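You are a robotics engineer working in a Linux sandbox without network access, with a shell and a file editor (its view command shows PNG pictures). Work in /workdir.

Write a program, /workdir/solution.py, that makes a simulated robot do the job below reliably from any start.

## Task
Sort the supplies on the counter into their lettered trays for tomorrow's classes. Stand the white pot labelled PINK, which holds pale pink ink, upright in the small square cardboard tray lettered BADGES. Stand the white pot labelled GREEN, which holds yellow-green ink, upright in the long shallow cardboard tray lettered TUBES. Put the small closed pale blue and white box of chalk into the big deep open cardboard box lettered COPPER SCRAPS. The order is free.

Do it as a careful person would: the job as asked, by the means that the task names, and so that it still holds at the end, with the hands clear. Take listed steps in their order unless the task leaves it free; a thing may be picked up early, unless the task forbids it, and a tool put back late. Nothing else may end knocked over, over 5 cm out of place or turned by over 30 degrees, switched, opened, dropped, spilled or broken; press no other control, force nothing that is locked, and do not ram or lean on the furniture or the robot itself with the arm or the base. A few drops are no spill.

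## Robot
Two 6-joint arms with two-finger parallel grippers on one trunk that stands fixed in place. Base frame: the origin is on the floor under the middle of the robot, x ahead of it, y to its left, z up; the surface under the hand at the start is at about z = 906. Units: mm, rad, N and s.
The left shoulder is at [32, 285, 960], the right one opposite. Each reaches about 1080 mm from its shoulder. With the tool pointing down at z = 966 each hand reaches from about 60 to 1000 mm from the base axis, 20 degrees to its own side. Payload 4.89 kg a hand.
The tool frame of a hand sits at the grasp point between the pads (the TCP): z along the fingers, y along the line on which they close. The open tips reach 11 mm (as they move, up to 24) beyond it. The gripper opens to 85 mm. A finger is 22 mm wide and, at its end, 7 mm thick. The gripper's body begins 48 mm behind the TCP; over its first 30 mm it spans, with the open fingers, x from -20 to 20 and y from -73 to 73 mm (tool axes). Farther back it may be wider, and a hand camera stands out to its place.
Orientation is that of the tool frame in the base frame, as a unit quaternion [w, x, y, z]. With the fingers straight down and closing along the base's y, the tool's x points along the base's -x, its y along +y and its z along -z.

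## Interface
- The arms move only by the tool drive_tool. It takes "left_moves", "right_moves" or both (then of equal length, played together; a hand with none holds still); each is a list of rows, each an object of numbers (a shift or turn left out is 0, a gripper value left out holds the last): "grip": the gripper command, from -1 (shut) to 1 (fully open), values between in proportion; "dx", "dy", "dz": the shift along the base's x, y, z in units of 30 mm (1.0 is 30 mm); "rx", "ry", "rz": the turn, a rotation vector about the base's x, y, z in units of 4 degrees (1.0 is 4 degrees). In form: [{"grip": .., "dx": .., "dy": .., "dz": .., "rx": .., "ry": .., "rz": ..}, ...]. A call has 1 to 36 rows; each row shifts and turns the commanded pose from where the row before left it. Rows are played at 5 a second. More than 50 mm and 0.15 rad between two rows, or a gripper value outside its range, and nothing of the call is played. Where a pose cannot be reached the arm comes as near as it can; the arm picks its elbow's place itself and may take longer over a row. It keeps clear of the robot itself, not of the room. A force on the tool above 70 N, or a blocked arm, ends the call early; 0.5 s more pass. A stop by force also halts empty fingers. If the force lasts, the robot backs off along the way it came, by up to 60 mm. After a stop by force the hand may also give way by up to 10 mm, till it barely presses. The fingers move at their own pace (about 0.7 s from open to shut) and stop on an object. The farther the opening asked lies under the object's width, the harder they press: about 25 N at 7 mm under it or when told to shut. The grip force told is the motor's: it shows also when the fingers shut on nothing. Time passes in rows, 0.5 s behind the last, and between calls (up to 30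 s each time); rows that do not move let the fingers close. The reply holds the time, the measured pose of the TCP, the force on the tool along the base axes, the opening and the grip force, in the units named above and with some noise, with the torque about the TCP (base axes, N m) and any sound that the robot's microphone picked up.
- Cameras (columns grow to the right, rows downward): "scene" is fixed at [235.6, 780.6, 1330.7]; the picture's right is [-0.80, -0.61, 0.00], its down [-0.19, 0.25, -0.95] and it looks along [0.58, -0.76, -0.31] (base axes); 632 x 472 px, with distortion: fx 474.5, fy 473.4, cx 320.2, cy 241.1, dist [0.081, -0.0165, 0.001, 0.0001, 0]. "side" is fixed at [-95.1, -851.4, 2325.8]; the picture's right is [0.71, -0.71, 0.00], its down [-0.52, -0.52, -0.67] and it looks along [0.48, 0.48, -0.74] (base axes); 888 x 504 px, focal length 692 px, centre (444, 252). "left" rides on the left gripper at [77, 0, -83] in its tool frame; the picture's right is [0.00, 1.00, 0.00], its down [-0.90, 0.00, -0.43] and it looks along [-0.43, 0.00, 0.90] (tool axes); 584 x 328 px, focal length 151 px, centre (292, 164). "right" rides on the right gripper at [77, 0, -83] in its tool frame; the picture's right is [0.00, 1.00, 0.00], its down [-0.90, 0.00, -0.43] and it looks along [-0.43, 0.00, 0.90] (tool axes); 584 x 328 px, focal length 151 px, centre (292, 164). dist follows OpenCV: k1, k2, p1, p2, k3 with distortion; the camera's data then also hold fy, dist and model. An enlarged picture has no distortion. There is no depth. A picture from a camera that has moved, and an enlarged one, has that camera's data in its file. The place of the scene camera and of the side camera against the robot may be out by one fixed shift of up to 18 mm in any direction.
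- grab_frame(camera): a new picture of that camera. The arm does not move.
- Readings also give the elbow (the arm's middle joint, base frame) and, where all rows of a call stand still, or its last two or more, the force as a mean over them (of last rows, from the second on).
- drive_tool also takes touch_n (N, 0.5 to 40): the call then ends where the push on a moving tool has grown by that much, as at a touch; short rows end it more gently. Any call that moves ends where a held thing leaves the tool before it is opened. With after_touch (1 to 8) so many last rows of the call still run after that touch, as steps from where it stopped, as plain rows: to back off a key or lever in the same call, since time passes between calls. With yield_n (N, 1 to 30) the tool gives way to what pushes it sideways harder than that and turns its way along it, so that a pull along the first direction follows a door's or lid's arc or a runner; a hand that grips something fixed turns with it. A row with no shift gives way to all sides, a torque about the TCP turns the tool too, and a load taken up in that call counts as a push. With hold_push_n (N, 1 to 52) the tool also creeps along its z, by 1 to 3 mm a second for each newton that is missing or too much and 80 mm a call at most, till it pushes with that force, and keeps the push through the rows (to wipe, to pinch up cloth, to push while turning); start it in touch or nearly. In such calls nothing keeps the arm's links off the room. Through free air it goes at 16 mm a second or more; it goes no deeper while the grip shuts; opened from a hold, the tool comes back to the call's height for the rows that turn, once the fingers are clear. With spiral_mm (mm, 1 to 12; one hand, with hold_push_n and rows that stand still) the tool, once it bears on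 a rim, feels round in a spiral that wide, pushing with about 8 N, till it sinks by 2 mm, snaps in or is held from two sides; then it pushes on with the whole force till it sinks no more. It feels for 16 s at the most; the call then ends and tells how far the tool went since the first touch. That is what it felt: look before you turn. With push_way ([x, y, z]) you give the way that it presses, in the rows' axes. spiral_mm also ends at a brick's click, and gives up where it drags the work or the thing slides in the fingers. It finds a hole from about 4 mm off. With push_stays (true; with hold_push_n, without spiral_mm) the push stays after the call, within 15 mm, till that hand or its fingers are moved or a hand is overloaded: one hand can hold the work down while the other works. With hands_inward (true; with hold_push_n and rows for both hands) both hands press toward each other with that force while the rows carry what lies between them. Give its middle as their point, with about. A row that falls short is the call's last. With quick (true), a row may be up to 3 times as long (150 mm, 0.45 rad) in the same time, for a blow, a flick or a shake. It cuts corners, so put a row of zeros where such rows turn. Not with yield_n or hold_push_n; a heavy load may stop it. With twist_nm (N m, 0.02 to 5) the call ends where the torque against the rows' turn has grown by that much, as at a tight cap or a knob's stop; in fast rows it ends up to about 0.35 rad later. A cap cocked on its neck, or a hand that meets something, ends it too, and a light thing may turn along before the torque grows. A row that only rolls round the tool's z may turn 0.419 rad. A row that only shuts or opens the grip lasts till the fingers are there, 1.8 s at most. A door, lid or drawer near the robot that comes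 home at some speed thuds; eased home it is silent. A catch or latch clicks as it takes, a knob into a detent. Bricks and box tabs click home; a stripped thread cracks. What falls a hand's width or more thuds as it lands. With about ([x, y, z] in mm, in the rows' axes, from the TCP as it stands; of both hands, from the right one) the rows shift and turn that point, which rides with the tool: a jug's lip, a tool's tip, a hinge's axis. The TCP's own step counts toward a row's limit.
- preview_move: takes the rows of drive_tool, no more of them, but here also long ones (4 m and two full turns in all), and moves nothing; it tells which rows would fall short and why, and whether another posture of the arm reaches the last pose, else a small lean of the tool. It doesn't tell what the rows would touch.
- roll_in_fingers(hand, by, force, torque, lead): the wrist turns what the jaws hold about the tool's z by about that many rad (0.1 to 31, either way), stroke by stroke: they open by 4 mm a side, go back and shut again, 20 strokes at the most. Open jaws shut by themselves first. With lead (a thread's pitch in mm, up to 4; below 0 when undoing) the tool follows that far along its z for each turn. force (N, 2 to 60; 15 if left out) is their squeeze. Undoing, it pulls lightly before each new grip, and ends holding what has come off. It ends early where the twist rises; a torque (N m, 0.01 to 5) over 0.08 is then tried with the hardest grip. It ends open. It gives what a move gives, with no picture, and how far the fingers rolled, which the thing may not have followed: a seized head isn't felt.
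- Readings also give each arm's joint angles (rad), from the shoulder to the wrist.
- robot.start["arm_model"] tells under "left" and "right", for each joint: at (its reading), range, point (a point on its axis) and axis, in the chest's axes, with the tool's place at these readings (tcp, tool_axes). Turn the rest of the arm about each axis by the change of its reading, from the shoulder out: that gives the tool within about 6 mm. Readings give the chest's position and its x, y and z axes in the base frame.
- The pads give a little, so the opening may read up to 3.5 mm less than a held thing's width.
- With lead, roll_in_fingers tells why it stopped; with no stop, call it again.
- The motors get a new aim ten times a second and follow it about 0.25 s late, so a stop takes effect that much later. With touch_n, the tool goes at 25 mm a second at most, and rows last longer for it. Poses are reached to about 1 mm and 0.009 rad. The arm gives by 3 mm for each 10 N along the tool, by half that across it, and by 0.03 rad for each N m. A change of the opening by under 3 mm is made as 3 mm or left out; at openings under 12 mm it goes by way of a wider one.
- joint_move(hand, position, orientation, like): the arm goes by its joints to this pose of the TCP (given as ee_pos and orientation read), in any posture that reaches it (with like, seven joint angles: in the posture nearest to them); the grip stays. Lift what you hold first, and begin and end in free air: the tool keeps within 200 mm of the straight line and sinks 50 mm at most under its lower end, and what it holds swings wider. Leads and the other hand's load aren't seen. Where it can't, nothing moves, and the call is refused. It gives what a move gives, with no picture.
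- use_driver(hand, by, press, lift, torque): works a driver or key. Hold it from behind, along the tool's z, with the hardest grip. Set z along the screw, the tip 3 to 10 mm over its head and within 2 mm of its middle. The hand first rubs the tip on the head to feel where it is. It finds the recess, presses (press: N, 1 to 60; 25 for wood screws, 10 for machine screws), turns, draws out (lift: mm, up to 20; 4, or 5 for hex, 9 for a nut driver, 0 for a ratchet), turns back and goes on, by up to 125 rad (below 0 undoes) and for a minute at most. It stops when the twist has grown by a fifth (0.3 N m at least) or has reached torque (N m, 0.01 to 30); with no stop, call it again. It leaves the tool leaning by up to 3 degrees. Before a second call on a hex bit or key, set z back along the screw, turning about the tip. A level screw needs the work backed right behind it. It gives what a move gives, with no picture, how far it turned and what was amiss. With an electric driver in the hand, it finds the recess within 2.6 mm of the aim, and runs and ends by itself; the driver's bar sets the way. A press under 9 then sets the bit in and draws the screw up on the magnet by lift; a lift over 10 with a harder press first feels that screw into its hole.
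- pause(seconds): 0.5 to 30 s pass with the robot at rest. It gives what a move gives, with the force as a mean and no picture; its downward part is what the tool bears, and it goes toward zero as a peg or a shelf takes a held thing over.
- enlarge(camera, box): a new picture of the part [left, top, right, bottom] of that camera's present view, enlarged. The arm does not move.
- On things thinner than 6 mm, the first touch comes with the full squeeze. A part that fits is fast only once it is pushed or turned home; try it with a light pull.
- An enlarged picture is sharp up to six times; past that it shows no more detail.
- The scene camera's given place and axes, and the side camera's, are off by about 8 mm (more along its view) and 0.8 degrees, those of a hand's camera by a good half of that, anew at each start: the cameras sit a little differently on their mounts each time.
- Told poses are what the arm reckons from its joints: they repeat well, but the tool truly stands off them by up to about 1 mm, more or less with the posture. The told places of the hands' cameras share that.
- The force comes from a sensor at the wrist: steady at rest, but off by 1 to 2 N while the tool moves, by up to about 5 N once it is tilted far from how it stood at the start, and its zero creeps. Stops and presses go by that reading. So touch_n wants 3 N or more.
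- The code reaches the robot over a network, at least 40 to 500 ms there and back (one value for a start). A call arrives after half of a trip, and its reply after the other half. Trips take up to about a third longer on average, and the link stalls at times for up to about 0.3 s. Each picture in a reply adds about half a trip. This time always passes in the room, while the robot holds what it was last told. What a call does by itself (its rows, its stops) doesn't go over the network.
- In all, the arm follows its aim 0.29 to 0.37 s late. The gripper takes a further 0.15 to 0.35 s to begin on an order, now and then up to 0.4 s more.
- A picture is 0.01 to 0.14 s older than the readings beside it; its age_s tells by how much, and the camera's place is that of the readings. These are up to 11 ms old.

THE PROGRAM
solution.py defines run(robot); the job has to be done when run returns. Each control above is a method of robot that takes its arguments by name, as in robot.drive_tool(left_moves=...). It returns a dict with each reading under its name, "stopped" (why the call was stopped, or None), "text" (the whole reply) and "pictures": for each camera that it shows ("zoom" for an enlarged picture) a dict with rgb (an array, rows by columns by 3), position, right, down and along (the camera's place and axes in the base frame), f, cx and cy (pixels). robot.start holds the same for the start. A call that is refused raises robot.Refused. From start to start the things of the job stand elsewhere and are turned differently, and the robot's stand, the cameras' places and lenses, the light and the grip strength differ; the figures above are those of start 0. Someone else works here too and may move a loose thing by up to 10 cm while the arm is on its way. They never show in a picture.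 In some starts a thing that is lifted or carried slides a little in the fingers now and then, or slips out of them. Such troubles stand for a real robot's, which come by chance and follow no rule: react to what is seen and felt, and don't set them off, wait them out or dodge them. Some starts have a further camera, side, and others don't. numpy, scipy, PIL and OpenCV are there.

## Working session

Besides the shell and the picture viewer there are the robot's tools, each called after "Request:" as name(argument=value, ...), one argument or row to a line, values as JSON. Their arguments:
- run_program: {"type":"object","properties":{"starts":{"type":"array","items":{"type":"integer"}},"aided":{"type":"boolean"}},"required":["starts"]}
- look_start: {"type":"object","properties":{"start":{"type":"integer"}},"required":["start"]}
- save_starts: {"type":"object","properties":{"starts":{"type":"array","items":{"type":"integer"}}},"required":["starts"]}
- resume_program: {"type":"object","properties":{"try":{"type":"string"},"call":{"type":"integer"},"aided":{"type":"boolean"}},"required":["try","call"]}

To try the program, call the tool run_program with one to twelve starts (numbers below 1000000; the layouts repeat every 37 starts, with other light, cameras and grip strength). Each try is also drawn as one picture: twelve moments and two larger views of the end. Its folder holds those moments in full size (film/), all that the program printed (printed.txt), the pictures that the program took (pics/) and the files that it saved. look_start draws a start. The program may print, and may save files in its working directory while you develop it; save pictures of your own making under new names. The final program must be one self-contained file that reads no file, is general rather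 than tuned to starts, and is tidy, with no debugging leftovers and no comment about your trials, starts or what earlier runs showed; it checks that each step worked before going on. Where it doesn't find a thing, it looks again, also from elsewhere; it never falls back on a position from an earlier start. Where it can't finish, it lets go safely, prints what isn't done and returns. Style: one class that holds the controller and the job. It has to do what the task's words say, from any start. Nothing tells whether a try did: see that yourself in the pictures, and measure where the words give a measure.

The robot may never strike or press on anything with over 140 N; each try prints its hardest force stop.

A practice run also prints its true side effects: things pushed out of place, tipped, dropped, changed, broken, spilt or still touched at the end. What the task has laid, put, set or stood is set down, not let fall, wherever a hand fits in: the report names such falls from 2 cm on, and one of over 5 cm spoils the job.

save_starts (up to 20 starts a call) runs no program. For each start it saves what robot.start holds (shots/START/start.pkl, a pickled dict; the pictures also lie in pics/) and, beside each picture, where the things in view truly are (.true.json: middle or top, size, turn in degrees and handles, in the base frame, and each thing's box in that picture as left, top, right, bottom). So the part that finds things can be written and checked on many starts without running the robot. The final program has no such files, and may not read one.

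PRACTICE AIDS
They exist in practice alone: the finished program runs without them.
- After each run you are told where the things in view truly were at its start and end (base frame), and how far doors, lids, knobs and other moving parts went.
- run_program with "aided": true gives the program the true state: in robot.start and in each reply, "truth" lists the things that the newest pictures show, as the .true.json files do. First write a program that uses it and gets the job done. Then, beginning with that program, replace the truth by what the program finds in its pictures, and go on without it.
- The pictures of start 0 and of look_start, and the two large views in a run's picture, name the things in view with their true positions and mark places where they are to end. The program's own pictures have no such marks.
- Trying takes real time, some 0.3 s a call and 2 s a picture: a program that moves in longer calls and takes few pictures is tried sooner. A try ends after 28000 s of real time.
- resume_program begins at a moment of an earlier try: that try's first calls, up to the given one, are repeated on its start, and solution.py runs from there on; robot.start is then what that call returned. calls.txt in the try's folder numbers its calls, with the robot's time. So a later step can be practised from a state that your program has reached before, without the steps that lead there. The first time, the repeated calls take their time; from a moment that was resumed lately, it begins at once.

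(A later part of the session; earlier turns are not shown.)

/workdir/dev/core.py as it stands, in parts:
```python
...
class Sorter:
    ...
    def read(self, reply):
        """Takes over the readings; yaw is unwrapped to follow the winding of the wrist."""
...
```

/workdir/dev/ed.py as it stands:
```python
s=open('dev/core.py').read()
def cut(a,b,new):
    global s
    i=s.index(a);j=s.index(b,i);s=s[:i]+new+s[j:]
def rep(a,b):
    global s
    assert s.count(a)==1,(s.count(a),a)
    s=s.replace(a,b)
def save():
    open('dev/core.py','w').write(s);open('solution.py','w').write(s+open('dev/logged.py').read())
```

```bash
cd /workdir && wc dev/core.py && sed -n 1,420p dev/core.py
```

```text
  867  5939 48650 dev/core.py
"""Sorts two pots of ink and a box of chalk into their cardboard trays.

Things are found with the hand cameras, by fitting their known shapes to edges and colours.
The pots are wider than the jaws and are pinched by the wall; the chalk box is taken across
its width. The tool leans forward in every hold, since the trays are out of reach otherwise.

Lengths are in mm and angles in rad. A pose of the tool is [x, y, z, yaw, pitch, roll]: with
all angles zero the fingers point down, and pitch leans them about the line they close on.
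"""
import itertools
from types import SimpleNamespace

import cv2
import numpy as np
from scipy.optimize import minimize
from scipy.spatial.transform import Rotation

PINK, GREEN, CHALK, JAR = "PINK pot", "GREEN pot", "chalk box", "pigment jar"
BADGES, TUBES, SCRAPS = "BADGES tray", "TUBES tray", "COPPER SCRAPS box"
JOB = {PINK: BADGES, GREEN: TUBES, CHALK: SCRAPS}
TRAYS, POTS, ROUND = (BADGES, TUBES, SCRAPS), (PINK, GREEN), (PINK, GREEN, JAR)
SIZES = {GREEN: (94, 94, 80), PINK: (94, 94, 80), CHALK: (120, 80, 75), JAR: (60, 60, 95),
         SCRAPS: (300, 250, 125), TUBES: (300, 180, 50), BADGES: (150, 150, 40)}
CHALK_ON_END = (80, 75, 120)
COLOUR_DEPTH = {PINK: 30, GREEN: 30, JAR: 55}  # how far under its top a thing shows its colour
FLOORS = {BADGES: 4, TUBES: 4, SCRAPS: 9}  # over the counter; scraps of copper lie in the big box
COUNTER, CARD = 906.0, 4.0
OVERHANGS = ((850, -2000, 1405), (820, 470, 1220))  # near low corners of the hood and its rollers

HANDS = ("left", "right")
UPPER_ARM, FOREARM, WRIST_SIDE, WRIST_LINK, TOOL = 425.0, 392.0, 127.0, 100.0, 242.0
OPEN, POT_OPEN, SLIDE_OPEN = 85.0, 36.0, 30.0
CARTON_SQUEEZES = (5.5, 8.5)  # asked under the carton's width; from about 12 on it is crushed
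PINCH_LOSS = 1.4  # the jaws close by this much more once a pot's wall has slid down to their tips
FINGERS_DOWN = np.diag([-1.0, 1.0, -1.0])
UP = np.array([0, 0, 1.0, 0, 0, 0])
HOVER = 55.0
CLEARANCE = 22.0
SAG_CLEARANCE = 36.0  # between a load, which may slide in the fingers, and what it passes over
MOST_TRIES = 7
AWKWARD = 40.0  # cost from which a box is better slid elsewhere before it is gripped
BLOCKED = 1000.0  # cost of a pose that collides or is out of reach
PARK = {"left": (480, 480, 1200, 0, 0.3, 0), "right": (480, -480, 1200, 0, 0.3, 0)}
LOOKOUTS = ({"left": (630, 170, 1260, 0, 0.45, 0), "right": (630, -270, 1260, 0, 0.45, 0)},
            {"left": (830, 330, 1190, -0.3, 0.5, 0), "right": (760, -90, 1230, -0.2, 0.4, 0)},
            {"left": (600, 0, 1200, 0, 0.3, 0), "right": (620, -450, 1200, 0.3, 0.3, 0)})
COUNTER_ZOOM, FINGER_ZOOM = [146, 60, 438, 224], [170, 150, 414, 287]

MAP_STEP = 3.0
MAP = np.moveaxis(np.mgrid[550:1270:MAP_STEP, -690:570:MAP_STEP], 0, -1)


def unit(vectors):
    return vectors / np.linalg.norm(vectors, axis=-1, keepdims=True)


def turned(xy, angle):
    c, s = np.cos(angle), np.sin(angle)
    return np.stack([c * xy[..., 0] - s * xy[..., 1], s * xy[..., 0] + c * xy[..., 1]], -1)


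def wrapped(angle, period=2 * np.pi):
    return (angle + period / 2) % period - period / 2


def at_height(xy, z):
    return np.concatenate([xy, np.broadcast_to(z, xy.shape[:-1])[..., None]], -1)


def changed(record, **fields):
    return SimpleNamespace(**{**vars(record), **fields})


def tool_axes(poses):
    angles = np.asarray(poses, float)[..., [3, 5, 4]] * [1, 1, -1]
    return Rotation.from_euler("ZXY", angles).as_matrix() @ FINGERS_DOWN


def tip_reach(opening):
    """How far the fingertips stand beyond the TCP."""
    return np.interp(opening, [0, 20, 40, 60, 85], [24, 24, 22.5, 19, 11])


def outside(thing, xy):
    """Distance of points from a thing's footprint, negative inside it."""
    local = turned(xy - thing.xy, -thing.yaw)
    if thing.name in ROUND:
        return np.linalg.norm(local, axis=-1) - thing.size[0] / 2
    beyond = np.abs(local) - np.divide(thing.size[:2], 2)
    return np.linalg.norm(np.maximum(beyond, 0), axis=-1) + np.minimum(beyond.max(-1), 0)


def outline(thing, spacing):
    """Points round a thing's footprint and their outward normals, in its own axes."""
    if thing.name in ROUND:
        angles = np.linspace(0, 2 * np.pi, int(np.pi * thing.size[0] / spacing), endpoint=False)
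        normals = np.column_stack([np.cos(angles), np.sin(angles)])
        return normals * thing.size[0] / 2, normals
    points, normals = [], []
    for side in range(4):
        depth, width = thing.size[side % 2], thing.size[1 - side % 2]
        count = int(width / spacing)
        along = ((np.arange(count) + 0.5) / count - 0.5) * width
        points.append(turned(np.column_stack([np.full(count, depth / 2), along]), side * np.pi / 2))
        normals.append(turned(np.tile([1.0, 0.0], (count, 1)), side * np.pi / 2))
    return np.vstack(points), np.vstack(normals)


def project(view, points):
    local = (points - view.eye) @ view.axes.T
    return view.centre + view.f * local[..., :2] / np.maximum(local[..., 2:], 1)


def sample(image, pixels):
    grid = np.clip(pixels, -9, 9999).astype(np.float32).reshape(len(pixels), -1, 2)
    return cv2.remap(image, grid, None, cv2.INTER_LINEAR).reshape(pixels.shape[:-1] + image.shape[2:])


def slope(view, pixels, directions):
    """Change of the Lab colour per pixel along the directions."""
    return sum(sample(image, pixels) * directions[..., k:k + 1] for k, image in enumerate(view.slopes))


def edge_normals(view, points, tangents):
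    return turned(unit(project(view, points + tangents) - project(view, points) + 1e-9), np.pi / 2)


def coloured(name, tone):
    """Whether tones, taken against that of the glass slab, fit the named thing."""
    light, warm, green = np.moveaxis(tone, -1, 0)
    if name == GREEN:
        return (warm > 0.3) & (green > 0.21 * warm)
    if name == PINK:
        return (warm > 0.06) & (warm < 0.5) & (green < -0.015) & (light > -0.8)
    if name == CHALK:
        return (warm < 0.08) & (light + 3 * np.maximum(-warm, 0) - 6 * green > 0.15) & (light > -0.7)
    if name == JAR:
        return (warm > 0.5) & (green < -0.02)
    return (warm > 0.45) & (green > 0.02 * warm) & (green < 0.19 * warm)


class Sorter:
    def __init__(self, robot):
        self.robot = robot
        self.state = None
        self.pose = {}
        self.things = {}
        self.unseen = list(SIZES)  # not found in the last survey
        self.lost = set(SIZES)  # to be sought all over the counter
        self.front = np.inf  # the counter is known to begin no farther off than this
        self.glass_tone = {}
        self.mount = {hand: np.zeros(4) for hand in HANDS}
        self.base = {hand: np.add(robot.start["arm_model"][hand]["point"][0], robot.start["chest position"])
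                     for hand in HANDS}
        self.tries = dict.fromkeys(JOB, 0)
        self.pinch = OPEN  # where the jaws last came to rest
        self.sag = 0.0  # how far the load has slid down in the fingers
        self.refuge = None  # a pose that stands the load on a free spot of the counter
        self.read(robot.start)

    # Motion

    def read(self, reply):
        """Takes over the readings; yaw is unwrapped to follow the winding of the wrist."""
        self.state = reply
        for hand in HANDS:
            w, x, y, z = reply[hand + "_orientation"]
            axes = Rotation.from_quat([x, y, z, w]).as_matrix()
            yaw, roll, pitch = Rotation.from_matrix(axes @ FINGERS_DOWN).as_euler("ZXY")
            joints = reply[hand + "_joint angles"]
            wound = (joints[0] - joints[-1]) * (1 if hand == "right" else -1)
            self.pose[hand] = np.r_[reply[hand + "_ee_pos"], wound + wrapped(yaw - wound), -pitch, roll]

    def move(self, paths, step=40.0, turn=0.13, **options):
        """Leads each given hand along its poses, easing in and out; tells whether all arrived."""
        tracks = {}
        for hand, path in paths.items():
            path = np.vstack([self.pose[hand], path])
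            legs = np.diff(path, axis=0)
            rows = np.maximum(np.linalg.norm(legs[:, :3], axis=1) / step, np.abs(legs[:, 3:]).sum(1) / turn)
            tracks[hand] = path, np.r_[0, np.cumsum(rows + 1e-6)]
        count = int(np.ceil(max(marks[-1] for _, marks in tracks.values()))) + 2
        pace = np.minimum(np.minimum(np.arange(count), np.arange(count)[::-1]) + 1, 3)
        progress = np.r_[0, np.cumsum(pace)] / pace.sum()
        moves, places = {}, {}
        for hand, (path, marks) in tracks.items():
            poses = np.column_stack([np.interp(progress * marks[-1], marks, column) for column in path.T])
            places[hand], axes = poses[:, :3], tool_axes(poses)
            turns = Rotation.from_matrix(axes[1:] @ axes[:-1].transpose(0, 2, 1)).as_rotvec(degrees=True)
            moves[hand + "_moves"] = [dict(zip(("dx", "dy", "dz", "rx", "ry", "rz"), row.tolist()))
                                      for row in np.c_[np.diff(places[hand], axis=0) / 30, turns / 4]]
        for first in range(0, count, 36):
            batch = {key: rows[first:first + 36] for key, rows in moves.items()}
            self.read(self.robot.drive_tool(**batch, **options))
            short = max(np.linalg.norm(self.pose[hand][:3] - places[hand][min(first + 36, count)]) for hand in paths)
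            if self.state["stopped"] or short > 6:
                return False
        return True

    def travel(self, goals):
        """Takes empty hands to their goals over the things on the counter."""
        paths = {}
        for hand, goal in goals.items():
            start, goal, opening = self.pose[hand], np.array(goal, float), self.state[hand + "_opening"]
            way = np.linalg.norm((goal - start) * [1, 1, 1, 100, 100, 100])
            if way > 3:
                home = unit((self.base[hand] - (start + goal)[:3] / 2)[:2])
                routes = [self.route(start, goal, opening, np.r_[pull * home, min(way / 4, 50)])
                          for pull in (0, 80, 160, 240)]
                costs = [self.pose_cost(hand, route[2:-2], opening).max() + k / 2 for k, route in enumerate(routes)]
                paths[hand] = np.vstack([routes[np.argmin(costs)], goal])
        return not paths or self.move(paths)

    def rise(self, hand, height):
        return self.move({hand: self.pose[hand] + height * UP}, step=20)

    def grip(self, hand, opening):
        """Drives the jaws to an opening and gives the one they came to."""
        self.read(self.robot.drive_tool(**{hand + "_moves": [{"grip": 2 * opening / OPEN - 1}, {}, {}]}))
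        self.pinch = self.state[hand + "_opening"]
        return self.pinch

    # Pictures

    def look(self, hand, box=None):
        """A new view from a hand's camera, enlarged to the box if one is given."""
        reply = self.robot.enlarge(camera=hand, box=box) if box else self.robot.grab_frame(camera=hand)
        picture = reply["pictures"]["zoom" if box else hand]
        rgb = np.asarray(picture["rgb"], np.float32)
        lab = cv2.cvtColor(cv2.GaussianBlur(rgb / 255, (0, 0), 0.7), cv2.COLOR_RGB2Lab)
        view = SimpleNamespace(pose=self.pose[hand], f=picture["f"], eye=np.array(picture["position"]),
                               centre=np.array([picture["cx"], picture["cy"]]) - 0.5,
                               axes=np.array([picture[key] for key in ("right", "down", "along")]),
                               slopes=[cv2.Scharr(lab, -1, *order, scale=1 / 32) for order in ((1, 0), (0, 1))])
        view = self.remounted(view, self.mount[hand])
        view.free = self.free_pixels(view, self.state[hand + "_opening"])
        grain = ((view.slopes[0] + 1j * view.slopes[1]) ** 2).sum(-1)
        grain *= view.free / (np.abs(grain) + 2)
        view.grain = cv2.GaussianBlur(np.dstack([grain.real, grain.imag]), (0, 0), 1.0)
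        red, green, blue = np.moveaxis(np.log(cv2.GaussianBlur(rgb, (0, 0), 1.0) + 10), -1, 0)
        view.tone = np.dstack([(red + green + blue) / 3, red - blue, green - (red + blue) / 2])
        view.tone -= self.glass_tone.get(hand, 0)
        return view

    @staticmethod
    def remounted(view, mount):
        """The view with its camera shifted along its own axes and rolled about its line of sight."""
        return changed(view, eye=view.eye + mount[:3] @ view.axes,
                       axes=Rotation.from_rotvec([0, 0, mount[3]]).as_matrix() @ view.axes)

    @staticmethod
    def free_pixels(view, opening):
        """Mask of the pixels that the gripper doesn't hide."""
        tip, half = tip_reach(opening), opening / 2
        finger = [(half, tip), (half + 8, tip), (half + 15, tip - 15), (half + 15, tip - 40), (half, tip - 40)]
        links = [(half, tip - 38), (half + 20, tip - 36), (48 + half * 0.7, -40 - half / 8), (78, -85), (3, -85)]
        palm = [(0, -46), (20, -46), (40, -85), (0, -85)]
        free = np.ones(view.slopes[0].shape[:2], np.float32)
        for part, side in itertools.product((finger, links, palm), (-1, 1)):
            corners = np.array([(x * (11 if z > tip - 35 else 18), y * side, z) for y, z in part for x in (-1, 1)])
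            pixels = project(view, view.pose[:3] + corners @ tool_axes(view.pose).T)
            cv2.fillConvexPoly(free, cv2.convexHull(pixels.round().astype(np.int32)), 0)
        return cv2.erode(free, np.ones((7, 7)), borderType=cv2.BORDER_CONSTANT, borderValue=0)

    def mount_error(self, views):
        """How the camera truly sits, from the outlines of the dark open fingers in its views."""
        edges = []
        for side in (-1, 1):
            edges += [(-11, side * OPEN / 2, z, 0, 0, -side) for z in np.linspace(-24, 5, 14)]
            edges += [(x, side * OPEN / 2, 10.5, -side, 0, 0) for x in np.linspace(-6, 6, 8)]
            edges += [(10.5, side * (OPEN / 2 + y), 8.7, 0, -1, 0) for y in np.linspace(1, 6, 8)]
        edges = np.array(edges)

        def contrast(mount, shifts=np.zeros((1, 3))):
            total = 0
            for view in views:
                view, axes = self.remounted(view, mount), tool_axes(view.pose)
                points = view.pose[:3] + edges[:, :3] @ axes.T
                normals = edge_normals(view, points, edges[:, 3:] @ axes.T)
                rise = slope(view, project(view, points - (shifts @ view.axes)[:, None]), normals)[..., 0]
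                total += (rise / (np.abs(rise) + 10)).mean(1)
            return total

        shifts = np.mgrid[-14:14:0.8, -14:14:0.8, -20:20:1.6].reshape(3, -1).T
        rough = np.r_[shifts[contrast(np.zeros(4), shifts).argmax()], 0]
        simplex = rough + np.vstack([np.zeros(4), np.diag([0.5, 0.5, 1, 0.005])])
        return minimize(lambda mount: -contrast(mount)[0], rough, method="Nelder-Mead",
                        options={"initial_simplex": simplex}).x

    def calibrate(self):
        """Learns each hand camera's mount, against two backgrounds, and its colour cast."""
        views = {hand: [] for hand in HANDS}
        for pitch in (0.05, 0.8):
            self.travel({hand: np.r_[LOOKOUTS[0][hand][:4], pitch, 0] for hand in HANDS})
            for hand in HANDS:
                views[hand].append(self.look(hand, FINGER_ZOOM))
        self.travel(LOOKOUTS[0])
        for hand in HANDS:
            self.mount[hand] = self.mount_error(views[hand])
            view = self.look(hand)
            tones = sample(view.tone, project(view, at_height(MAP[30:180:3, 60:300:3], COUNTER)))
            self.glass_tone[hand] = np.median(tones[(tones[..., 0] > 3.8) & (tones[..., 1] < 0.4)], axis=0)

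    # Finding things

    def resting_top(self, thing):
        """Height of a thing's top when it stands on whatever lies under it."""
        floors = [FLOORS[tray.name] for tray in self.things.values()
                  if tray.name in TRAYS and thing.name in JOB and outside(tray, thing.xy) < 0]
        return COUNTER + max(floors, default=0) + thing.size[2]

    @staticmethod
    def guesses(view, shape):
        """Likely places of a shape: its outline and colour are slid over a plan view at its height."""
        top = COUNTER + shape.size[2]
        pixels = project(view, at_height(MAP, top))
        grain = sample(view.grain, pixels) @ [1, 1j]
        facing = turned(np.array([1.0, 0.0]), np.angle(grain) / 2)
        angle = 2 * np.arctan2(*[(np.gradient(pixels, axis=axis) * facing).sum(-1) for axis in (1, 0)])
        layers = [cv2.GaussianBlur(np.float32(np.abs(grain) * wave(angle)), (0, 0), 0.8) for wave in (np.cos, np.sin)]
        layers.append(sample(coloured(shape.name, view.tone) * view.free,
                             project(view, at_height(MAP, top - COLOUR_DEPTH.get(shape.name, 0)))))
        points, normals = outline(shape, MAP_STEP)
        middle = int(np.hypot(*shape.size[:2]) / 2 / MAP_STEP) + 2
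        square = shape.size[0] == shape.size[1]
        yaws = [0.0] if shape.name in ROUND else np.radians(np.arange(0, 90 if square else 180, 5))
        scores = []
        for yaw in yaws:
            cells = (turned(points, yaw) / MAP_STEP + middle).round().astype(np.int32)
            angle = 2 * (np.arctan2(normals[:, 1], normals[:, 0]) + yaw)
            kernels = np.zeros((3, 2 * middle + 1, 2 * middle + 1), np.float32)
            kernels[:2, cells[:, 0], cells[:, 1]] = np.cos(angle), np.sin(angle)
            cv2.fillConvexPoly(kernels[2], cv2.convexHull(cells[:, ::-1].copy()), 1)
            even, odd, colour = (cv2.filter2D(layer, -1, kernel, borderType=cv2.BORDER_CONSTANT)
                                 for layer, kernel in zip(layers, kernels))
            scores.append((even + odd) * (0.1 + colour / kernels[2].sum()))
        score, best_yaw = np.max(scores, 0), np.argmax(scores, 0)
        for _ in range(4):
            cell = np.unravel_index(score.argmax(), score.shape)
            yield changed(shape, xy=MAP[cell], yaw=yaws[best_yaw[cell]], top=top)
            score[np.linalg.norm(MAP - MAP[cell], axis=-1) < 20] = -1

    @staticmethod
    def model_edges(view, thing):
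        """Points on the edges that a thing turns to the camera, their tangents, and which bound its image."""
        height, girth = float(thing.size[2]), sum(thing.size[:2])
        rim, normals = outline(thing, girth / 32)
        eye = turned(view.eye[:2] - thing.xy, -thing.yaw)
        upper, lower = (0.86, 1) if thing.name == JAR else (1, 0.87) if thing.name in POTS else (1, 1)
        overhang = (1 - lower) * thing.size[0] / 2 * (view.eye[2] - thing.top + height) / height
        front = ((eye - rim * lower) * normals).sum(1) > overhang + 10
        level = at_height(turned(normals, np.pi / 2), 0.0)
        points = [at_height(rim * upper, 0.0), at_height(rim[front][::2] * lower, -height)]
        tangents = [level, level[front][::2]]
        if front.any():
            corners = rim if thing.name in ROUND else np.array([(-1, -1), (-1, 1), (1, -1), (1, 1)]) * rim.max(0)
            bearing = np.angle(((corners - eye) @ [1, 1j]) / (-eye @ [1, 1j]))
            for corner in corners[[bearing.argmin(), bearing.argmax()]]:
                side = np.linspace(np.r_[corner, 0], np.r_[corner * lower, -height], 3 + int(24 * height / girth))
                points.append(side[1:-1])
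                tangents.append(unit(np.diff(side, axis=0))[1:])
        points = np.vstack(points)
        return points, np.vstack(tangents), np.r_[~front, np.ones(len(points) - len(rim), bool)]

    def in_sight(self, view, points, name):
        """Which points of the named thing are hidden neither by the gripper nor by other things."""
        seen = sample(view.free, project(view, points)) > 0.5
        rays = view.eye - points
        for thing in self.things.values():
            if thing.name != name:
                share = np.clip((thing.top - points[:, 2]) / np.maximum(rays[:, 2], 1), 0, 1)
                depth = outside(thing, np.linspace(points, points + share[:, None] * rays, 12)[..., :2])
                seen &= (depth.min(0) > 0) | (depth.max(0) < 0)
        return seen

    def fit(self, view, guess):
        """Draws a guess onto the nearest edges of a view and rates it; None if too little is in sight."""
        def placed(state, points):
            return np.c_[turned(points[:, :2], state[3]), points[:, 2]] + state[:3]

        points, tangents, bounding = self.model_edges(view, guess)
        state = first = np.r_[guess.xy, guess.top, guess.yaw]
        seen = self.in_sight(view, placed(state, points), guess.name)
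        if seen.mean() < 0.25 or not bounding[seen].any():
            return None
        points, tangents, bounding = points[seen], tangents[seen], bounding[seen]
        scale = view.f / np.maximum((placed(state, points) - view.eye) @ view.axes[2], 1)
        stiffness = np.array([0.02, 0.02, 3.0, 1e9 if guess.name in ROUND else 100.0])
        steps = np.linspace(-1, 1, 41)
        for reach in (9, 6, 4, 3, 2, 2):
            pixels = project(view, placed(state, points))
            normals = edge_normals(view, placed(state, points), placed(state * [0, 0, 0, 1], tangents))
            width = reach * scale + 1.2
            probes = pixels[:, None] + np.outer(width, steps)[..., None] * normals[:, None]
            across, along = (np.linalg.norm(slope(view, probes, way[:, None]), axis=-1)
                             for way in (normals, turned(normals, np.pi / 2)))
            peaks = (across >= np.roll(across, 1, 1)) & (across >= np.roll(across, -1, 1)) & (np.abs(steps) < 1)
            sharp = np.maximum(across - 1.5 * along, 0) * peaks
            pick = np.argmax(np.sqrt(sharp) * (1 - 0.5 * steps ** 2), 1)
            power = sharp[np.arange(len(pick)), pick] ** 2
            weight = power / (power + 0.64) / (1 + (2 * steps[pick]) ** 4)
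            rates = np.column_stack([((project(view, placed(state + nudge, points)) - pixels) * normals).sum(1)
                                     for nudge in np.eye(4) * 1e-3]) / 1e-3
            pull = rates.T @ (weight * steps[pick] * width) + stiffness * (first - state)
            state = state + np.linalg.solve(rates.T @ (rates * weight[:, None]) + np.diag(stiffness), pull)
        match = weight.mean()
        if guess.name in TRAYS:
            outward = normals * (np.sign(((pixels - project(view, state[:3])) * normals).sum(1)) * (width + 1))[:, None]
            inner, outer = (coloured(guess.name, sample(view.tone, pixels + way * outward)) for way in (-1, 1))
            match *= min(1, 0.3 + (inner & ~outer)[bounding].mean())
        return changed(guess, xy=state[:2], top=state[2], yaw=state[3], match=match, seen=seen.mean(),
                       detail=seen.mean() * match ** 4 / np.linalg.norm(state[:3] - view.eye) ** 4 * view.f)

    def colour_hits(self, view, thing):
        """For spots in sight where a thing should show its colour, whether it does."""
        rim, depth = turned(outline(thing, 10)[0], thing.yaw), COLOUR_DEPTH.get(thing.name, 0)
        points = at_height(thing.xy + np.vstack([rim * k for k in (0.3, 0.55, 0.7, 0.85)]), thing.top - depth)
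        rays = view.eye - points
        mouth = points + rays * depth / np.maximum(rays[:, 2:], 1)
        seen = self.in_sight(view, mouth, thing.name)
```

```bash
cd /workdir && sed -n 420,867p dev/core.py
```

```text
        seen = self.in_sight(view, mouth, thing.name)
        if thing.name in POTS:
            seen &= outside(thing, mouth[:, :2]) < -4
        for item in self.things.values():
            if thing.name in TRAYS and item.name in JOB:
                seen &= outside(item, points[:, :2]) > 0
        return coloured(thing.name, sample(view.tone, project(view, points)))[seen]

    def confirm(self, views, guess, expected=False):
        """Fits a guess in all views; gives their mean, rated by edges (match) and with colour (score)."""
        fits = [(view, fit) for view in views if (fit := self.fit(view, guess))]
        if not fits:
            return changed(guess, score=0.0, match=0.0, seen=0.0)
        hits = np.concatenate([self.colour_hits(view, fit) for view, fit in fits])
        colour = (hits.sum() + 5 * expected) / (len(hits) + 5)
        seen = sum(fit.seen for _, fit in fits)
        match = sum(fit.seen * fit.match for _, fit in fits) / (seen + (0 if expected else 0.12 * len(views)))
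        state = np.average([np.r_[fit.xy, fit.top, fit.yaw] for _, fit in fits], 0,
                           [fit.detail + 1e-30 for _, fit in fits])
        return changed(guess, xy=state[:2], top=state[2], yaw=state[3], seen=seen, match=match,
                       score=match * min(1, colour / 0.4))

    def find(self, views, name):
        """The best place for the named thing in the views; unless it is lost, near where it was."""
        known = self.things.get(name)
        sizes = [SIZES[name]] + [CHALK_ON_END] * (name == CHALK and self.tries[CHALK] > 0)
        guesses = [known] if known else []
        for view, size in itertools.product(views, sizes):
            for guess in self.guesses(view, SimpleNamespace(name=name, size=size)):
                if name in self.lost or np.linalg.norm(guess.xy - known.xy) < 150:
                    guesses.append(guess)
        found = [self.confirm(views, changed(guess, top=self.resting_top(guess)), guess is known) for guess in guesses]
        best = max(found, key=lambda thing: thing.score)
        return changed(best, top=self.resting_top(best))

    def survey(self, first):
        """Looks over the counter with both hands, from one place after another till all is found."""
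        self.unseen = list(SIZES)
        for k, least in enumerate((0.5, 0.47, 0.44)):
            self.travel(LOOKOUTS[(first + k) % len(LOOKOUTS)])
            views = [self.look(hand, box) for hand in HANDS for box in (None, COUNTER_ZOOM)]
            for name in list(self.unseen):
                thing = self.find(views, name)
                if thing.score > least * (0.75 if name == JAR else 1):
                    self.things[name] = thing
                    self.unseen.remove(name)
                    self.lost.discard(name)
                    self.front = min(self.front, thing.xy[0])
            if not self.unseen:
                return

    def seek(self, view, name):
        """Finds a thing anew in one close view, near where it was; tells whether it did."""
        thing = self.find([view], name)
        found = thing.score > (0.5 if name == JAR else 0.62) and thing.seen > 0.4
        if found:
            self.things[name] = thing
        return found

    def keep_track(self, view, name):
        """Seeks a thing if the view shows it gone from its place; tells whether its place is known."""
        still = self.confirm([view], self.things[name], expected=True)
        return not still.seen or still.score > 0.3 or self.seek(view, name)

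    # Planning

    def arm_balls(self, hand, poses):
        """Balls round wrist and forearm, the reach to spare and the wrist's winding, for each pose."""
        axes, base = tool_axes(poses), self.base[hand]
        inward = WRIST_SIDE if hand == "right" else -WRIST_SIDE
        wrist = poses[:, :3] - TOOL * axes[:, :, 2]
        out = (wrist - base)[:, :2] @ [1, 1j]
        heading = np.angle(out) - np.arcsin(np.clip(inward / np.abs(out), -1, 1))
        across = at_height(turned(np.array([0.0, 1.0]), heading), 0.0)
        link = unit(np.cross(axes[:, :, 2], across))
        bend = wrist - WRIST_LINK * link
        cuff = bend - inward * across
        span, chord = np.linalg.norm(cuff - base, axis=1, keepdims=True), unit(cuff - base)
        along = (span ** 2 + UPPER_ARM ** 2 - FOREARM ** 2) / (2 * span)
        elbow = base + along * chord + np.sqrt(np.maximum(UPPER_ARM ** 2 - along ** 2, 0)) * np.cross(chord, across)
        roll = np.arctan2(-(axes[:, :, 1] * link).sum(1), -(axes[:, :, 0] * link).sum(1))
        wound = poses[:, 3] - heading
        centres = [wrist - 15 * axes[:, :, 2], bend, *np.linspace(cuff, elbow, 8)[:6]]
        return (np.stack(centres, 1), np.repeat([55.0, 42.0], [3, 5]),
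                UPPER_ARM + FOREARM - span[:, 0], np.abs(wound + wrapped(roll - wound)))

    @staticmethod
    def hand_balls(poses, opening):
        """Balls round the gripper, its camera, the block opposite and the fingers, for each pose."""
        tip, half = tip_reach(opening), opening / 2
        balls = [(0, 0, z, 40) for z in (-88, -120, -160, -200)]
        balls += [(83, 0, -96, 24), (55, 0, -110, 14), (-38, 0, -105, 23)]
        for x, y in itertools.product((-1, 1), repeat=2):
            balls += [(6 * x, (half + 3) * y, tip - 5, 6), (5 * x, (half + 6) * y, tip - 18, 8),
                      (5 * x, (half + 7) * y, tip - 32, 8), (6 * x, (half + 19) * y, tip - 52, 12),
                      (6 * x, (34 + 2 * half / 3) * y, tip / 2 - 71, 12), (6 * x, (48 + half / 3) * y, -90, 13)]
        balls = np.array(balls, float)
        return poses[:, None, :3] + balls[:, :3] @ tool_axes(poses).transpose(0, 2, 1), balls[:, 3]

    def pose_cost(self, hand, poses, opening, handled=None):
        """Grows as a pose nears the room, a thing other than the handled one or the arm's limits."""
        arm, arm_radii, spare, wound = self.arm_balls(hand, poses)
        tool, tool_radii = self.hand_balls(poses, opening)
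        centres, radii = np.concatenate([arm, tool], 1), np.r_[arm_radii, tool_radii]
        gaps = [centres[..., 2] - COUNTER]
        gaps += [np.linalg.norm(np.maximum(corner - centres, 0), axis=-1) for corner in OVERHANGS]
        for thing in self.things.values():
            if thing.name != handled:
                beside = outside(thing, centres[..., :2])
                if thing.name in TRAYS:
                    beside = np.maximum(beside, -beside - CARD)
                gaps.append(np.hypot(np.maximum(beside, 0), np.maximum(centres[..., 2] - thing.top, 0)))
        gap = (np.min(gaps, 0) - radii).min(1)
        strains = np.maximum([(30 - gap) / 7, (30 - spare) / 12, (wound - 2.75) / 0.08], 0)
        return (strains ** 2).sum(0) + BLOCKED * ((gap < 0) | (spare < 3) | (wound > 2.95))

    def route(self, start, goal, opening, bulge, load=None):
        """Poses from over start to over goal, bowed by bulge and raised to clear all that lies between."""
        share = np.linspace(0, 1, 50)
        poses = start + np.outer(share, goal - start)
        poses[:, :3] += np.outer(np.sin(np.pi * share), bulge)
        centres, radii = self.hand_balls(poses, opening)
        margins = np.full(len(radii), CLEARANCE)
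        if load:
            foot = load.xy + turned(outline(load, 15)[0], load.yaw) - start[:2]
            foot = at_height(turned(foot, poses[:, 3:4] - start[3]), load.top - load.size[2] - start[2])
            centres = np.concatenate([centres, poses[:, None, :3] + foot], 1)
            radii = np.r_[radii, np.zeros(foot.shape[1])]
            margins = np.r_[margins, np.full(foot.shape[1], SAG_CLEARANCE)]
        ground = np.full(centres.shape[:2], COUNTER + CLEARANCE)
        for thing in self.things.values():
            if not (load and thing.name == load.name):
                near = outside(thing, centres[..., :2]) < radii + CLEARANCE
                ground = np.maximum(ground, (thing.top + margins) * near)
        needed = poses[:, 2] + (ground + radii - centres[..., 2]).max(1)
        way = np.r_[0, np.cumsum(np.linalg.norm(np.diff(poses * [1, 1, 0, 100, 100, 0], axis=0), axis=1))]
        poses[:, 2] = np.maximum(poses[:, 2], (needed - 2 * np.abs(way[:, None] - way)).max(1))
        return poses

    @staticmethod
    def holds(item):
        """Ways to hold an item: the TCP's offset from the middle of its foot, and the tool's lean."""
        if item.name in POTS:
            for pitch, side in itertools.product(np.radians([-20, -28, -36, -44]), (-1, 1)):
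                offset = [13 * np.tan(pitch) - 24 * np.sin(pitch), -44 * side,
                          item.size[2] - 26 + 24 * np.cos(pitch) - 11 * np.sin(pitch)]
                yield SimpleNamespace(offset=np.array(offset), lean=(pitch, 0.06 * side), opening=POT_OPEN,
                                      cost=3 * pitch ** 2)
        else:
            for pitch, back in itertools.product(np.radians([-36, -28, -18, 18, 28, 36]), (0, -14, 14, 28)):
                depth = 35 * np.cos(pitch) - 20 * abs(np.sin(pitch))  # keeps the knuckles off the box
                offset = [3 * np.sin(pitch) - back * np.sign(pitch), 0, item.size[2] - depth]
                yield SimpleNamespace(offset=np.array(offset), lean=(pitch, 0), opening=OPEN,
                                      cost=3 * pitch ** 2 + 2 * (pitch > 0) + (back / 9) ** 2)

    @staticmethod
    def hold_poses(hold, xy, floor, yaws):
        """Poses of the tool that has, in that hold, an item standing at xy on the floor."""
        places = at_height(xy + turned(hold.offset[:2], yaws), floor + hold.offset[2])
        return np.column_stack([places, yaws, np.tile(hold.lean, (len(yaws), 1))])

    def placings(self, hand, item, hold):
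        """Poses that stand the held item in its tray, and their costs."""
        tray = self.things[JOB[item.name]]
        room = np.divide(tray.size[:2], 2) - CARD - item.size[1] / 2 - 12
        yaws = np.arange(-4, 4, 0.15)
        yaws = yaws[np.cos(yaws) * np.sign(hold.lean[0]) > 0.4]
        grid = np.array(list(itertools.product(np.linspace(-1, 1, 7), np.linspace(-1, 1, 5), yaws)))
        spots, yaws = tray.xy + turned(grid[:, :2] * room, tray.yaw), grid[:, 2]
        margin = -outside(tray, spots[:, None] + turned(outline(item, 15)[0], yaws[:, None])).max(1) - CARD
        poses = self.hold_poses(hold, spots, COUNTER + FLOORS[tray.name], yaws)
        costs = (np.maximum(40 - margin, 0) / 10) ** 2 + (5 if item.name == CHALK else 0.3) * (grid[:, :2] ** 2).sum(1)
        fitting = margin >= min(8, margin.max())
        poses, costs = poses[fitting], costs[fitting]
        for lift in (0, tray.size[2] + 20):
            costs += self.pose_cost(hand, poses + lift * UP, hold.opening, item.name)
        return poses, costs

    def carry_route(self, plan, start, goal, load):
        """The cost and the poses of the best way for a load: over the counter and round other things."""
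        others = [thing for thing in self.things.values() if thing.name not in (load.name, JOB[load.name])]
        options = []
        for bend in np.linspace(-0.4, 0.4, 9):
            bulge = np.r_[bend * turned(goal[:2] - start[:2], np.pi / 2), 0]
            path = self.route(start, goal, plan.hold.opening, bulge, load)
            middle = path[:, :2] + turned(load.xy - start[:2], path[:, 3] - start[3])
            risk = sum(np.maximum(55 - outside(thing, middle), 0).mean() / 2 for thing in others)
            risk += np.maximum(self.front - 10 - middle[:, 0], 0).mean()
            strain = self.pose_cost(plan.hand, path, plan.hold.opening, load.name).max()
            options.append((strain + risk + (path[:, 2].mean() - goal[2]) / 12 + 4 * abs(bend), path))
        return min(options, key=lambda option: option[0])

    def plan(self, item, hands=HANDS):
        """The best hand, hold, grasp and placing for an item, or None if there is none."""
        yaws = np.arange(-4, 4, 0.1) if item.name in POTS else wrapped(item.yaw, np.pi) + np.pi * np.arange(-1, 2)
        starts = []
        for hand, hold in itertools.product(hands, self.holds(item)):
            poses = self.hold_poses(hold, item.xy, item.top - item.size[2], yaws)
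            costs = sum(self.pose_cost(hand, poses + lift * UP, hold.opening, item.name) for lift in (0, HOVER))
            costs += hold.cost + 0.1 * np.abs(yaws - self.pose[hand][3]) + 1 - np.sign(hold.lean[0]) * np.cos(yaws)
            if costs.min() < BLOCKED:
                starts.append((hand, hold, poses, costs))
        plans, cheapest = [], BLOCKED
        for hand, hold, poses, costs in sorted(starts, key=lambda start: start[3].min()):
            if costs.min() < cheapest:
                places, place_costs = self.placings(hand, item, hold)
                total = costs[:, None] + place_costs + 0.5 * (yaws[:, None] - places[:, 3]) ** 2
                i, j = np.unravel_index(total.argmin(), total.shape)
                plan = SimpleNamespace(action=self.transfer, item=item, hand=hand, hold=hold,
                                       grasp=poses[i], place=places[j])
                plan.cost = total[i, j] + self.carry_route(plan, plan.grasp, plan.place, item)[0]
                if plan.cost < BLOCKED:
                    plans.append(plan)
                    cheapest = min(cheapest, total[i, j])
        return min(plans, key=lambda plan: plan.cost, default=None)

    def slides(self, box):
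        """Plans that slide a box over free counter; their costs include that of its transfer from there."""
        others = [thing for thing in self.things.values() if thing.name != box.name]
        foot = box.xy + turned(outline(box, 15)[0], box.yaw)
        starts = np.array([np.r_[box.xy, box.top + tip_reach(SLIDE_OPEN) * np.cos(lean) + 11 * np.sin(lean),
                                 yaw, -lean, 0] for lean in (0.3, 0.45, 0.6, 0.75) for yaw in np.arange(-4, 4, 0.2)])
        for heading, length in itertools.product(box.yaw + np.arange(8) * np.pi / 4, (55.0, 110.0)):
            stroke = np.r_[turned(np.array([length, 0]), heading), np.zeros(4)]
            swept = foot + np.linspace(0, stroke[:2], 12)[:, None]
            room = np.array([outside(thing, swept).min(1) for thing in others])
            free = (room > np.minimum(room[:, :1] - 2, 15)).all() and box.xy[0] + stroke[0] > self.front - 20
            if free and (then := self.plan(changed(box, xy=box.xy + stroke[:2]))):
                costs = np.max([self.pose_cost(then.hand, starts + along + lift * UP, SLIDE_OPEN, box.name)
                                for along in (0, stroke) for lift in (0, CLEARANCE)], 0) + 3 * starts[:, 4] ** 2
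                if costs.min() < BLOCKED:
                    yield SimpleNamespace(action=self.slide, item=box, hand=then.hand, start=starts[costs.argmin()],
                                          stroke=stroke, cost=costs.min() + then.cost + 5 + length / 30)

    def next_step(self, item):
        """The plan for an item: its transfer or, where that is awkward, a slide; None if there is neither."""
        plans = [self.plan(item)]
        if item.name == CHALK and (not plans[0] or plans[0].cost > AWKWARD):
            plans += self.slides(item)
        return min(filter(None, plans), key=lambda plan: plan.cost, default=None)

    # The job

    def slide(self, plan):
        """Slides a box along the counter with the fingertips on its top, unless it has left its place."""
        hand, name = plan.hand, plan.item.name
        self.grip(hand, SLIDE_OPEN)
        found = self.travel({hand: plan.start + CLEARANCE * UP}) and self.keep_track(self.look(hand), name)
        if found and np.linalg.norm(self.things[name].xy - plan.item.xy) < 15:
            self.move({hand: plan.start - 8 * UP}, step=2.5, touch_n=3)
            if abs(self.pose[hand][2] - plan.start[2]) < 5:
                self.move({hand: self.pose[hand] + plan.stroke}, step=4, hold_push_n=10, push_way=[0, 0, -1])
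            self.rise(hand, CLEARANCE)

    def line_up(self, plan):
        """Hovers over the item, following it, till a new view finds it where the last did."""
        hand, name = plan.hand, plan.item.name
        self.grip(hand, plan.hold.opening)
        for _ in range(6):
            if not self.travel({hand: plan.grasp + HOVER * UP}):
                return None
            view = self.look(hand)
            if not self.seek(view, name):
                self.lost.add(name)
                return None
            for other in self.things.keys() - {name}:
                self.keep_track(view, other)
            item = self.things[name]
            shift = np.linalg.norm(item.xy - plan.item.xy)
            turn = 0 if name in POTS else wrapped(item.yaw - plan.item.yaw, np.pi)
            grasp = self.hold_poses(plan.hold, item.xy, item.top - item.size[2], plan.grasp[3:4] + turn)
            blocked = self.pose_cost(hand, grasp, plan.hold.opening, name)[0] >= BLOCKED
            if blocked or shift > 12 or abs(turn) > 0.1 or item.size != plan.item.size:
                plan, old_cost = self.plan(item, (hand,)), plan.cost
                if not plan or plan.cost > max(AWKWARD, old_cost + 15):
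                    return None
            else:
                plan = changed(plan, item=item, grasp=grasp[0])
                if shift < 3 and abs(turn) < 0.03:
                    return plan
        return None

    def look_at_load(self, plan):
        """Finds the item between the fingers and how far it has sagged; unseen, it counts as very low."""
        pose, offset, view = self.pose[plan.hand], plan.hold.offset, self.look(plan.hand)
        taken = changed(plan.item, xy=pose[:2] - turned(offset[:2], pose[3]), yaw=pose[3],
                        top=pose[2] - offset[2] + plan.item.size[2])
        fits = [self.confirm([view], changed(taken, top=taken.top - sag), expected=True) for sag in (0, 8, 16, 24)]
        load = max(fits, key=lambda fit: fit.match + fit.top / 300 - np.linalg.norm(fit.xy - taken.xy) / 30)
        if load.match < 0.5:
            load = changed(taken, top=taken.top - 35)
        elif load.name in POTS and self.state[plan.hand + "_opening"] < self.pinch - PINCH_LOSS:
            load.top = min(load.top, taken.top - 18)
        self.things[load.name], self.sag = load, taken.top - load.top
        return view

    def holding(self, plan):
        least = 1.5 if plan.item.name in POTS else 68
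        return self.state[plan.hand + "_opening"] > least and self.state[plan.hand + "_grasp_force"] > 3

    def pick_up(self, plan):
        """Lowers the fingers round the item and closes them; tells whether they hold it."""
        hand, name = plan.hand, plan.item.name
        self.move({hand: plan.grasp + (HOVER - 8) * UP}, step=10)
        if not self.move({hand: plan.grasp}, step=4, touch_n=4) and self.pose[hand][2] > plan.grasp[2] + 4:
            return False
        self.look_at_load(plan)
        if self.sag > 12 and self.tries[name] < 3:
            return False
        if name in POTS:
            return self.grip(hand, 0) < 14 and self.holding(plan)
        for squeeze in CARTON_SQUEEZES:
            self.grip(hand, plan.item.size[1] - squeeze)
            if self.state[hand + "_grasp_force"] > 12:
                break
        return self.holding(plan)

    def landing(self, plan):
        """The pose that stands the load on the counter right under it, or None if that spot is taken."""
        load, pose = self.things[plan.item.name], self.pose[plan.hand].copy()
        pose[2] = COUNTER + plan.hold.offset[2]
        foot = load.xy + turned(outline(load, 15)[0], load.yaw)
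        room = min(outside(thing, foot).min() for thing in self.things.values() if thing is not load)
        free = room > 25 and load.xy[0] > self.front
        return pose if free and self.pose_cost(plan.hand, pose[None], plan.hold.opening, load.name)[0] < 10 else None

    def carry(self, plan, goal):
        """Carries the load to over the goal in stages, looking at it after each; tells whether it got there.

        It stops once the load has left the fingers, or has slid far while its refuge is the nearer place.
        """
        hand, name, first_sag = plan.hand, plan.item.name, self.sag
        path = self.carry_route(plan, self.pose[hand], goal, self.things[name])[1]
        stages = np.array_split(path, 1 + int(np.linalg.norm(np.diff(path[:, :3], axis=0), axis=1).sum() / 100))
        if path[0, 2] > self.pose[hand][2] + 15:
            stages.insert(0, self.pose[hand] + CLEARANCE * UP)
        for stage in stages:
            self.move({hand: stage + max(self.sag - first_sag, 0) * UP}, step=20, turn=0.1)
            if not self.holding(plan):
                return False
            stopped = self.state["stopped"]
            self.look_at_load(plan)
            landing = self.landing(plan)
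            if landing is not None:
                self.refuge = landing
            back, on = (np.linalg.norm((pose - self.pose[hand])[:2]) for pose in (self.refuge, goal))
            if stopped or (self.sag > 12 and back < on and self.tries[name] < 4):
                return False
        return on < 12

    def lower(self, plan, floor):
        """Lowers the load till it is felt to stand; tells whether that is on the floor, not on a wall."""
        hand = plan.hand
        goal = self.pose[hand] + (floor + plan.hold.offset[2] - self.pose[hand][2]) * UP
        for _ in range(4):
            height = self.pose[hand][2]
            if height > goal[2] + self.sag + 20:
                self.move({hand: goal + (self.sag + 12) * UP}, step=5, touch_n=4)
            else:
                self.move({hand: goal - 12 * UP}, step=2.5, touch_n=3)
            if not self.holding(plan) or not goal[2] + 4 < self.pose[hand][2] < height - 3:
                break
        return self.pose[hand][2] < goal[2] + self.sag + 22

    def deliver(self, plan):
        """Stands the held item in its tray; tells whether it did."""
        hand, name = plan.hand, plan.item.name
        if not self.carry(plan, plan.place):
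            return False
        for _ in range(3):
            if not self.keep_track(self.look_at_load(plan), JOB[name]) and self.tries[name] < 2:
                return False
            pose = self.pose[hand]
            offset = np.r_[turned(pose[:2] - self.things[name].xy, -pose[3]), plan.hold.offset[2]]
            places, costs = self.placings(hand, plan.item, changed(plan.hold, offset=offset))
            costs += (((places - pose) * [0.02, 0.02, 0, 2, 0, 0]) ** 2).sum(1)
            place = places[costs.argmin()]
            there = np.linalg.norm((place - pose) * [1, 1, 0, 60, 0, 0]) < 5
            if costs.min() >= BLOCKED or not (there or self.carry(plan, place)):
                return False
            if self.lower(plan, COUNTER + FLOORS[JOB[name]]):
                return True
            if not self.holding(plan):
                return False
            self.rise(hand, 25)
        return False

    def put_down(self, plan):
        """Stands the load on the last free spot of the counter that it passed."""
        if np.linalg.norm((self.refuge - self.pose[plan.hand])[:2]) > 5:
            self.carry(plan, self.refuge)
        if self.holding(plan):
            self.lower(plan, COUNTER)

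    def transfer(self, plan):
        """One try at an item, which ends with the hand empty and above it."""
        hand, name = plan.hand, plan.item.name
        plan = self.line_up(plan)
        if plan:
            self.refuge, delivered = plan.grasp, False
            try:
                delivered = self.pick_up(plan) and self.deliver(plan)
            finally:
                if not delivered and self.holding(plan):
                    self.put_down(plan)
                self.grip(hand, plan.hold.opening)
                self.rise(hand, HOVER)
            self.things[name].top = self.resting_top(self.things[name])

    def in_place(self, name):
        item, tray = self.things.get(name), self.things.get(JOB[name])
        return bool(item and tray and outside(tray, item.xy) < -35)

    def sort(self):
        """Moves the easiest item that isn't in its tray, and looks again, till none is left."""
        self.calibrate()
        idle = lookout = 0
        while idle < len(LOOKOUTS):
            self.survey(lookout)
            left = [name for name in JOB if not self.in_place(name) and self.tries[name] < MOST_TRIES]
            if not left:
                return
            known = [self.things[name] for name in left if name in self.things and JOB[name] in self.things]
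            plans = [plan for plan in map(self.next_step, known) if plan]
            if plans:
                plan = min(plans, key=lambda plan: plan.cost + 5 * self.tries[plan.item.name])
                self.travel({other: PARK[other] for other in HANDS if other != plan.hand})
                plan.action(plan)
                self.tries[plan.item.name] += 1
            else:
                idle += 1
                self.lost.update(SIZES)
            lookout = lookout + 1 if self.lost & JOB.keys() else 0

    def work(self):
        try:
            self.sort()
        except self.robot.Refused as refusal:
            print("The robot refused a call:", refusal)
        left = [name for name in JOB if name in self.unseen or not self.in_place(name)]
        for name in left:
            print(f"Not done: the {name} was not seen standing in the {JOB[name]}.")
        if not left:
            print("Done: both pots and the chalk box are in their trays.")


def run(robot):
    Sorter(robot).work()
```

```bash
cd /workdir && python3 - <<'EOF'
import sys;sys.path.insert(0,'dev')
from ed import *
rep("# asked under the carton's width; from about 12 on it is crushed","# openings asked under the carton's width: a hard grip would crush it")
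rep("""The pots are wider than the jaws and are pinched by the wall; the chalk box is taken across
its width. The tool leans forward in every hold, since the trays are out of reach otherwise.
""","""The pots are wider than the jaws and are pinched by the wall; the chalk box is taken across
its width, and is first slid clear if it stands where it can't be gripped. The tool leans
forward in every hold, since the trays are out of reach otherwise.
""")
save()
EOF
awk 'length>120{print FILENAME": "FNR}' dev/core.py
python3 -m pyflakes dev/core.py 2>&1 | head
python3 - <<'EOF'
import re,ast
src=open('/workdir/dev/core.py').read()
t=ast.parse(src)
names=set()
for n in ast.walk(t):
    if isinstance(n,ast.FunctionDef): names.add(n.name)
for n in t.body:
    if isinstance(n,ast.Assign):
        for x in ast.walk(n.targets[0]):
            if isinstance(x,ast.Name): names.add(x.id)
for nm in sorted(names):
    if len(re.findall(r'\b'+nm+r'\b',src))<2: print('unused',nm)
print([l for l in src.splitlines() if 'open(' in l or 'truth' in l or 'print' in l])
EOF
cp dev/core.py solution.py; cmp dev/core.py solution.py && echo same
```

```text
python3.13: No module named pyflakes
unused __init__
unused run
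['    """Distance of points from a thing\'s footprint, negative inside it."""', '    """Points round a thing\'s footprint and their outward normals, in its own axes."""', '            print("The robot refused a call:", refusal)', '            print(f"Not done: the {name} was not seen standing in the {JOB[name]}.")', '            print("Done: both pots and the chalk box are in their trays.")']
same
```

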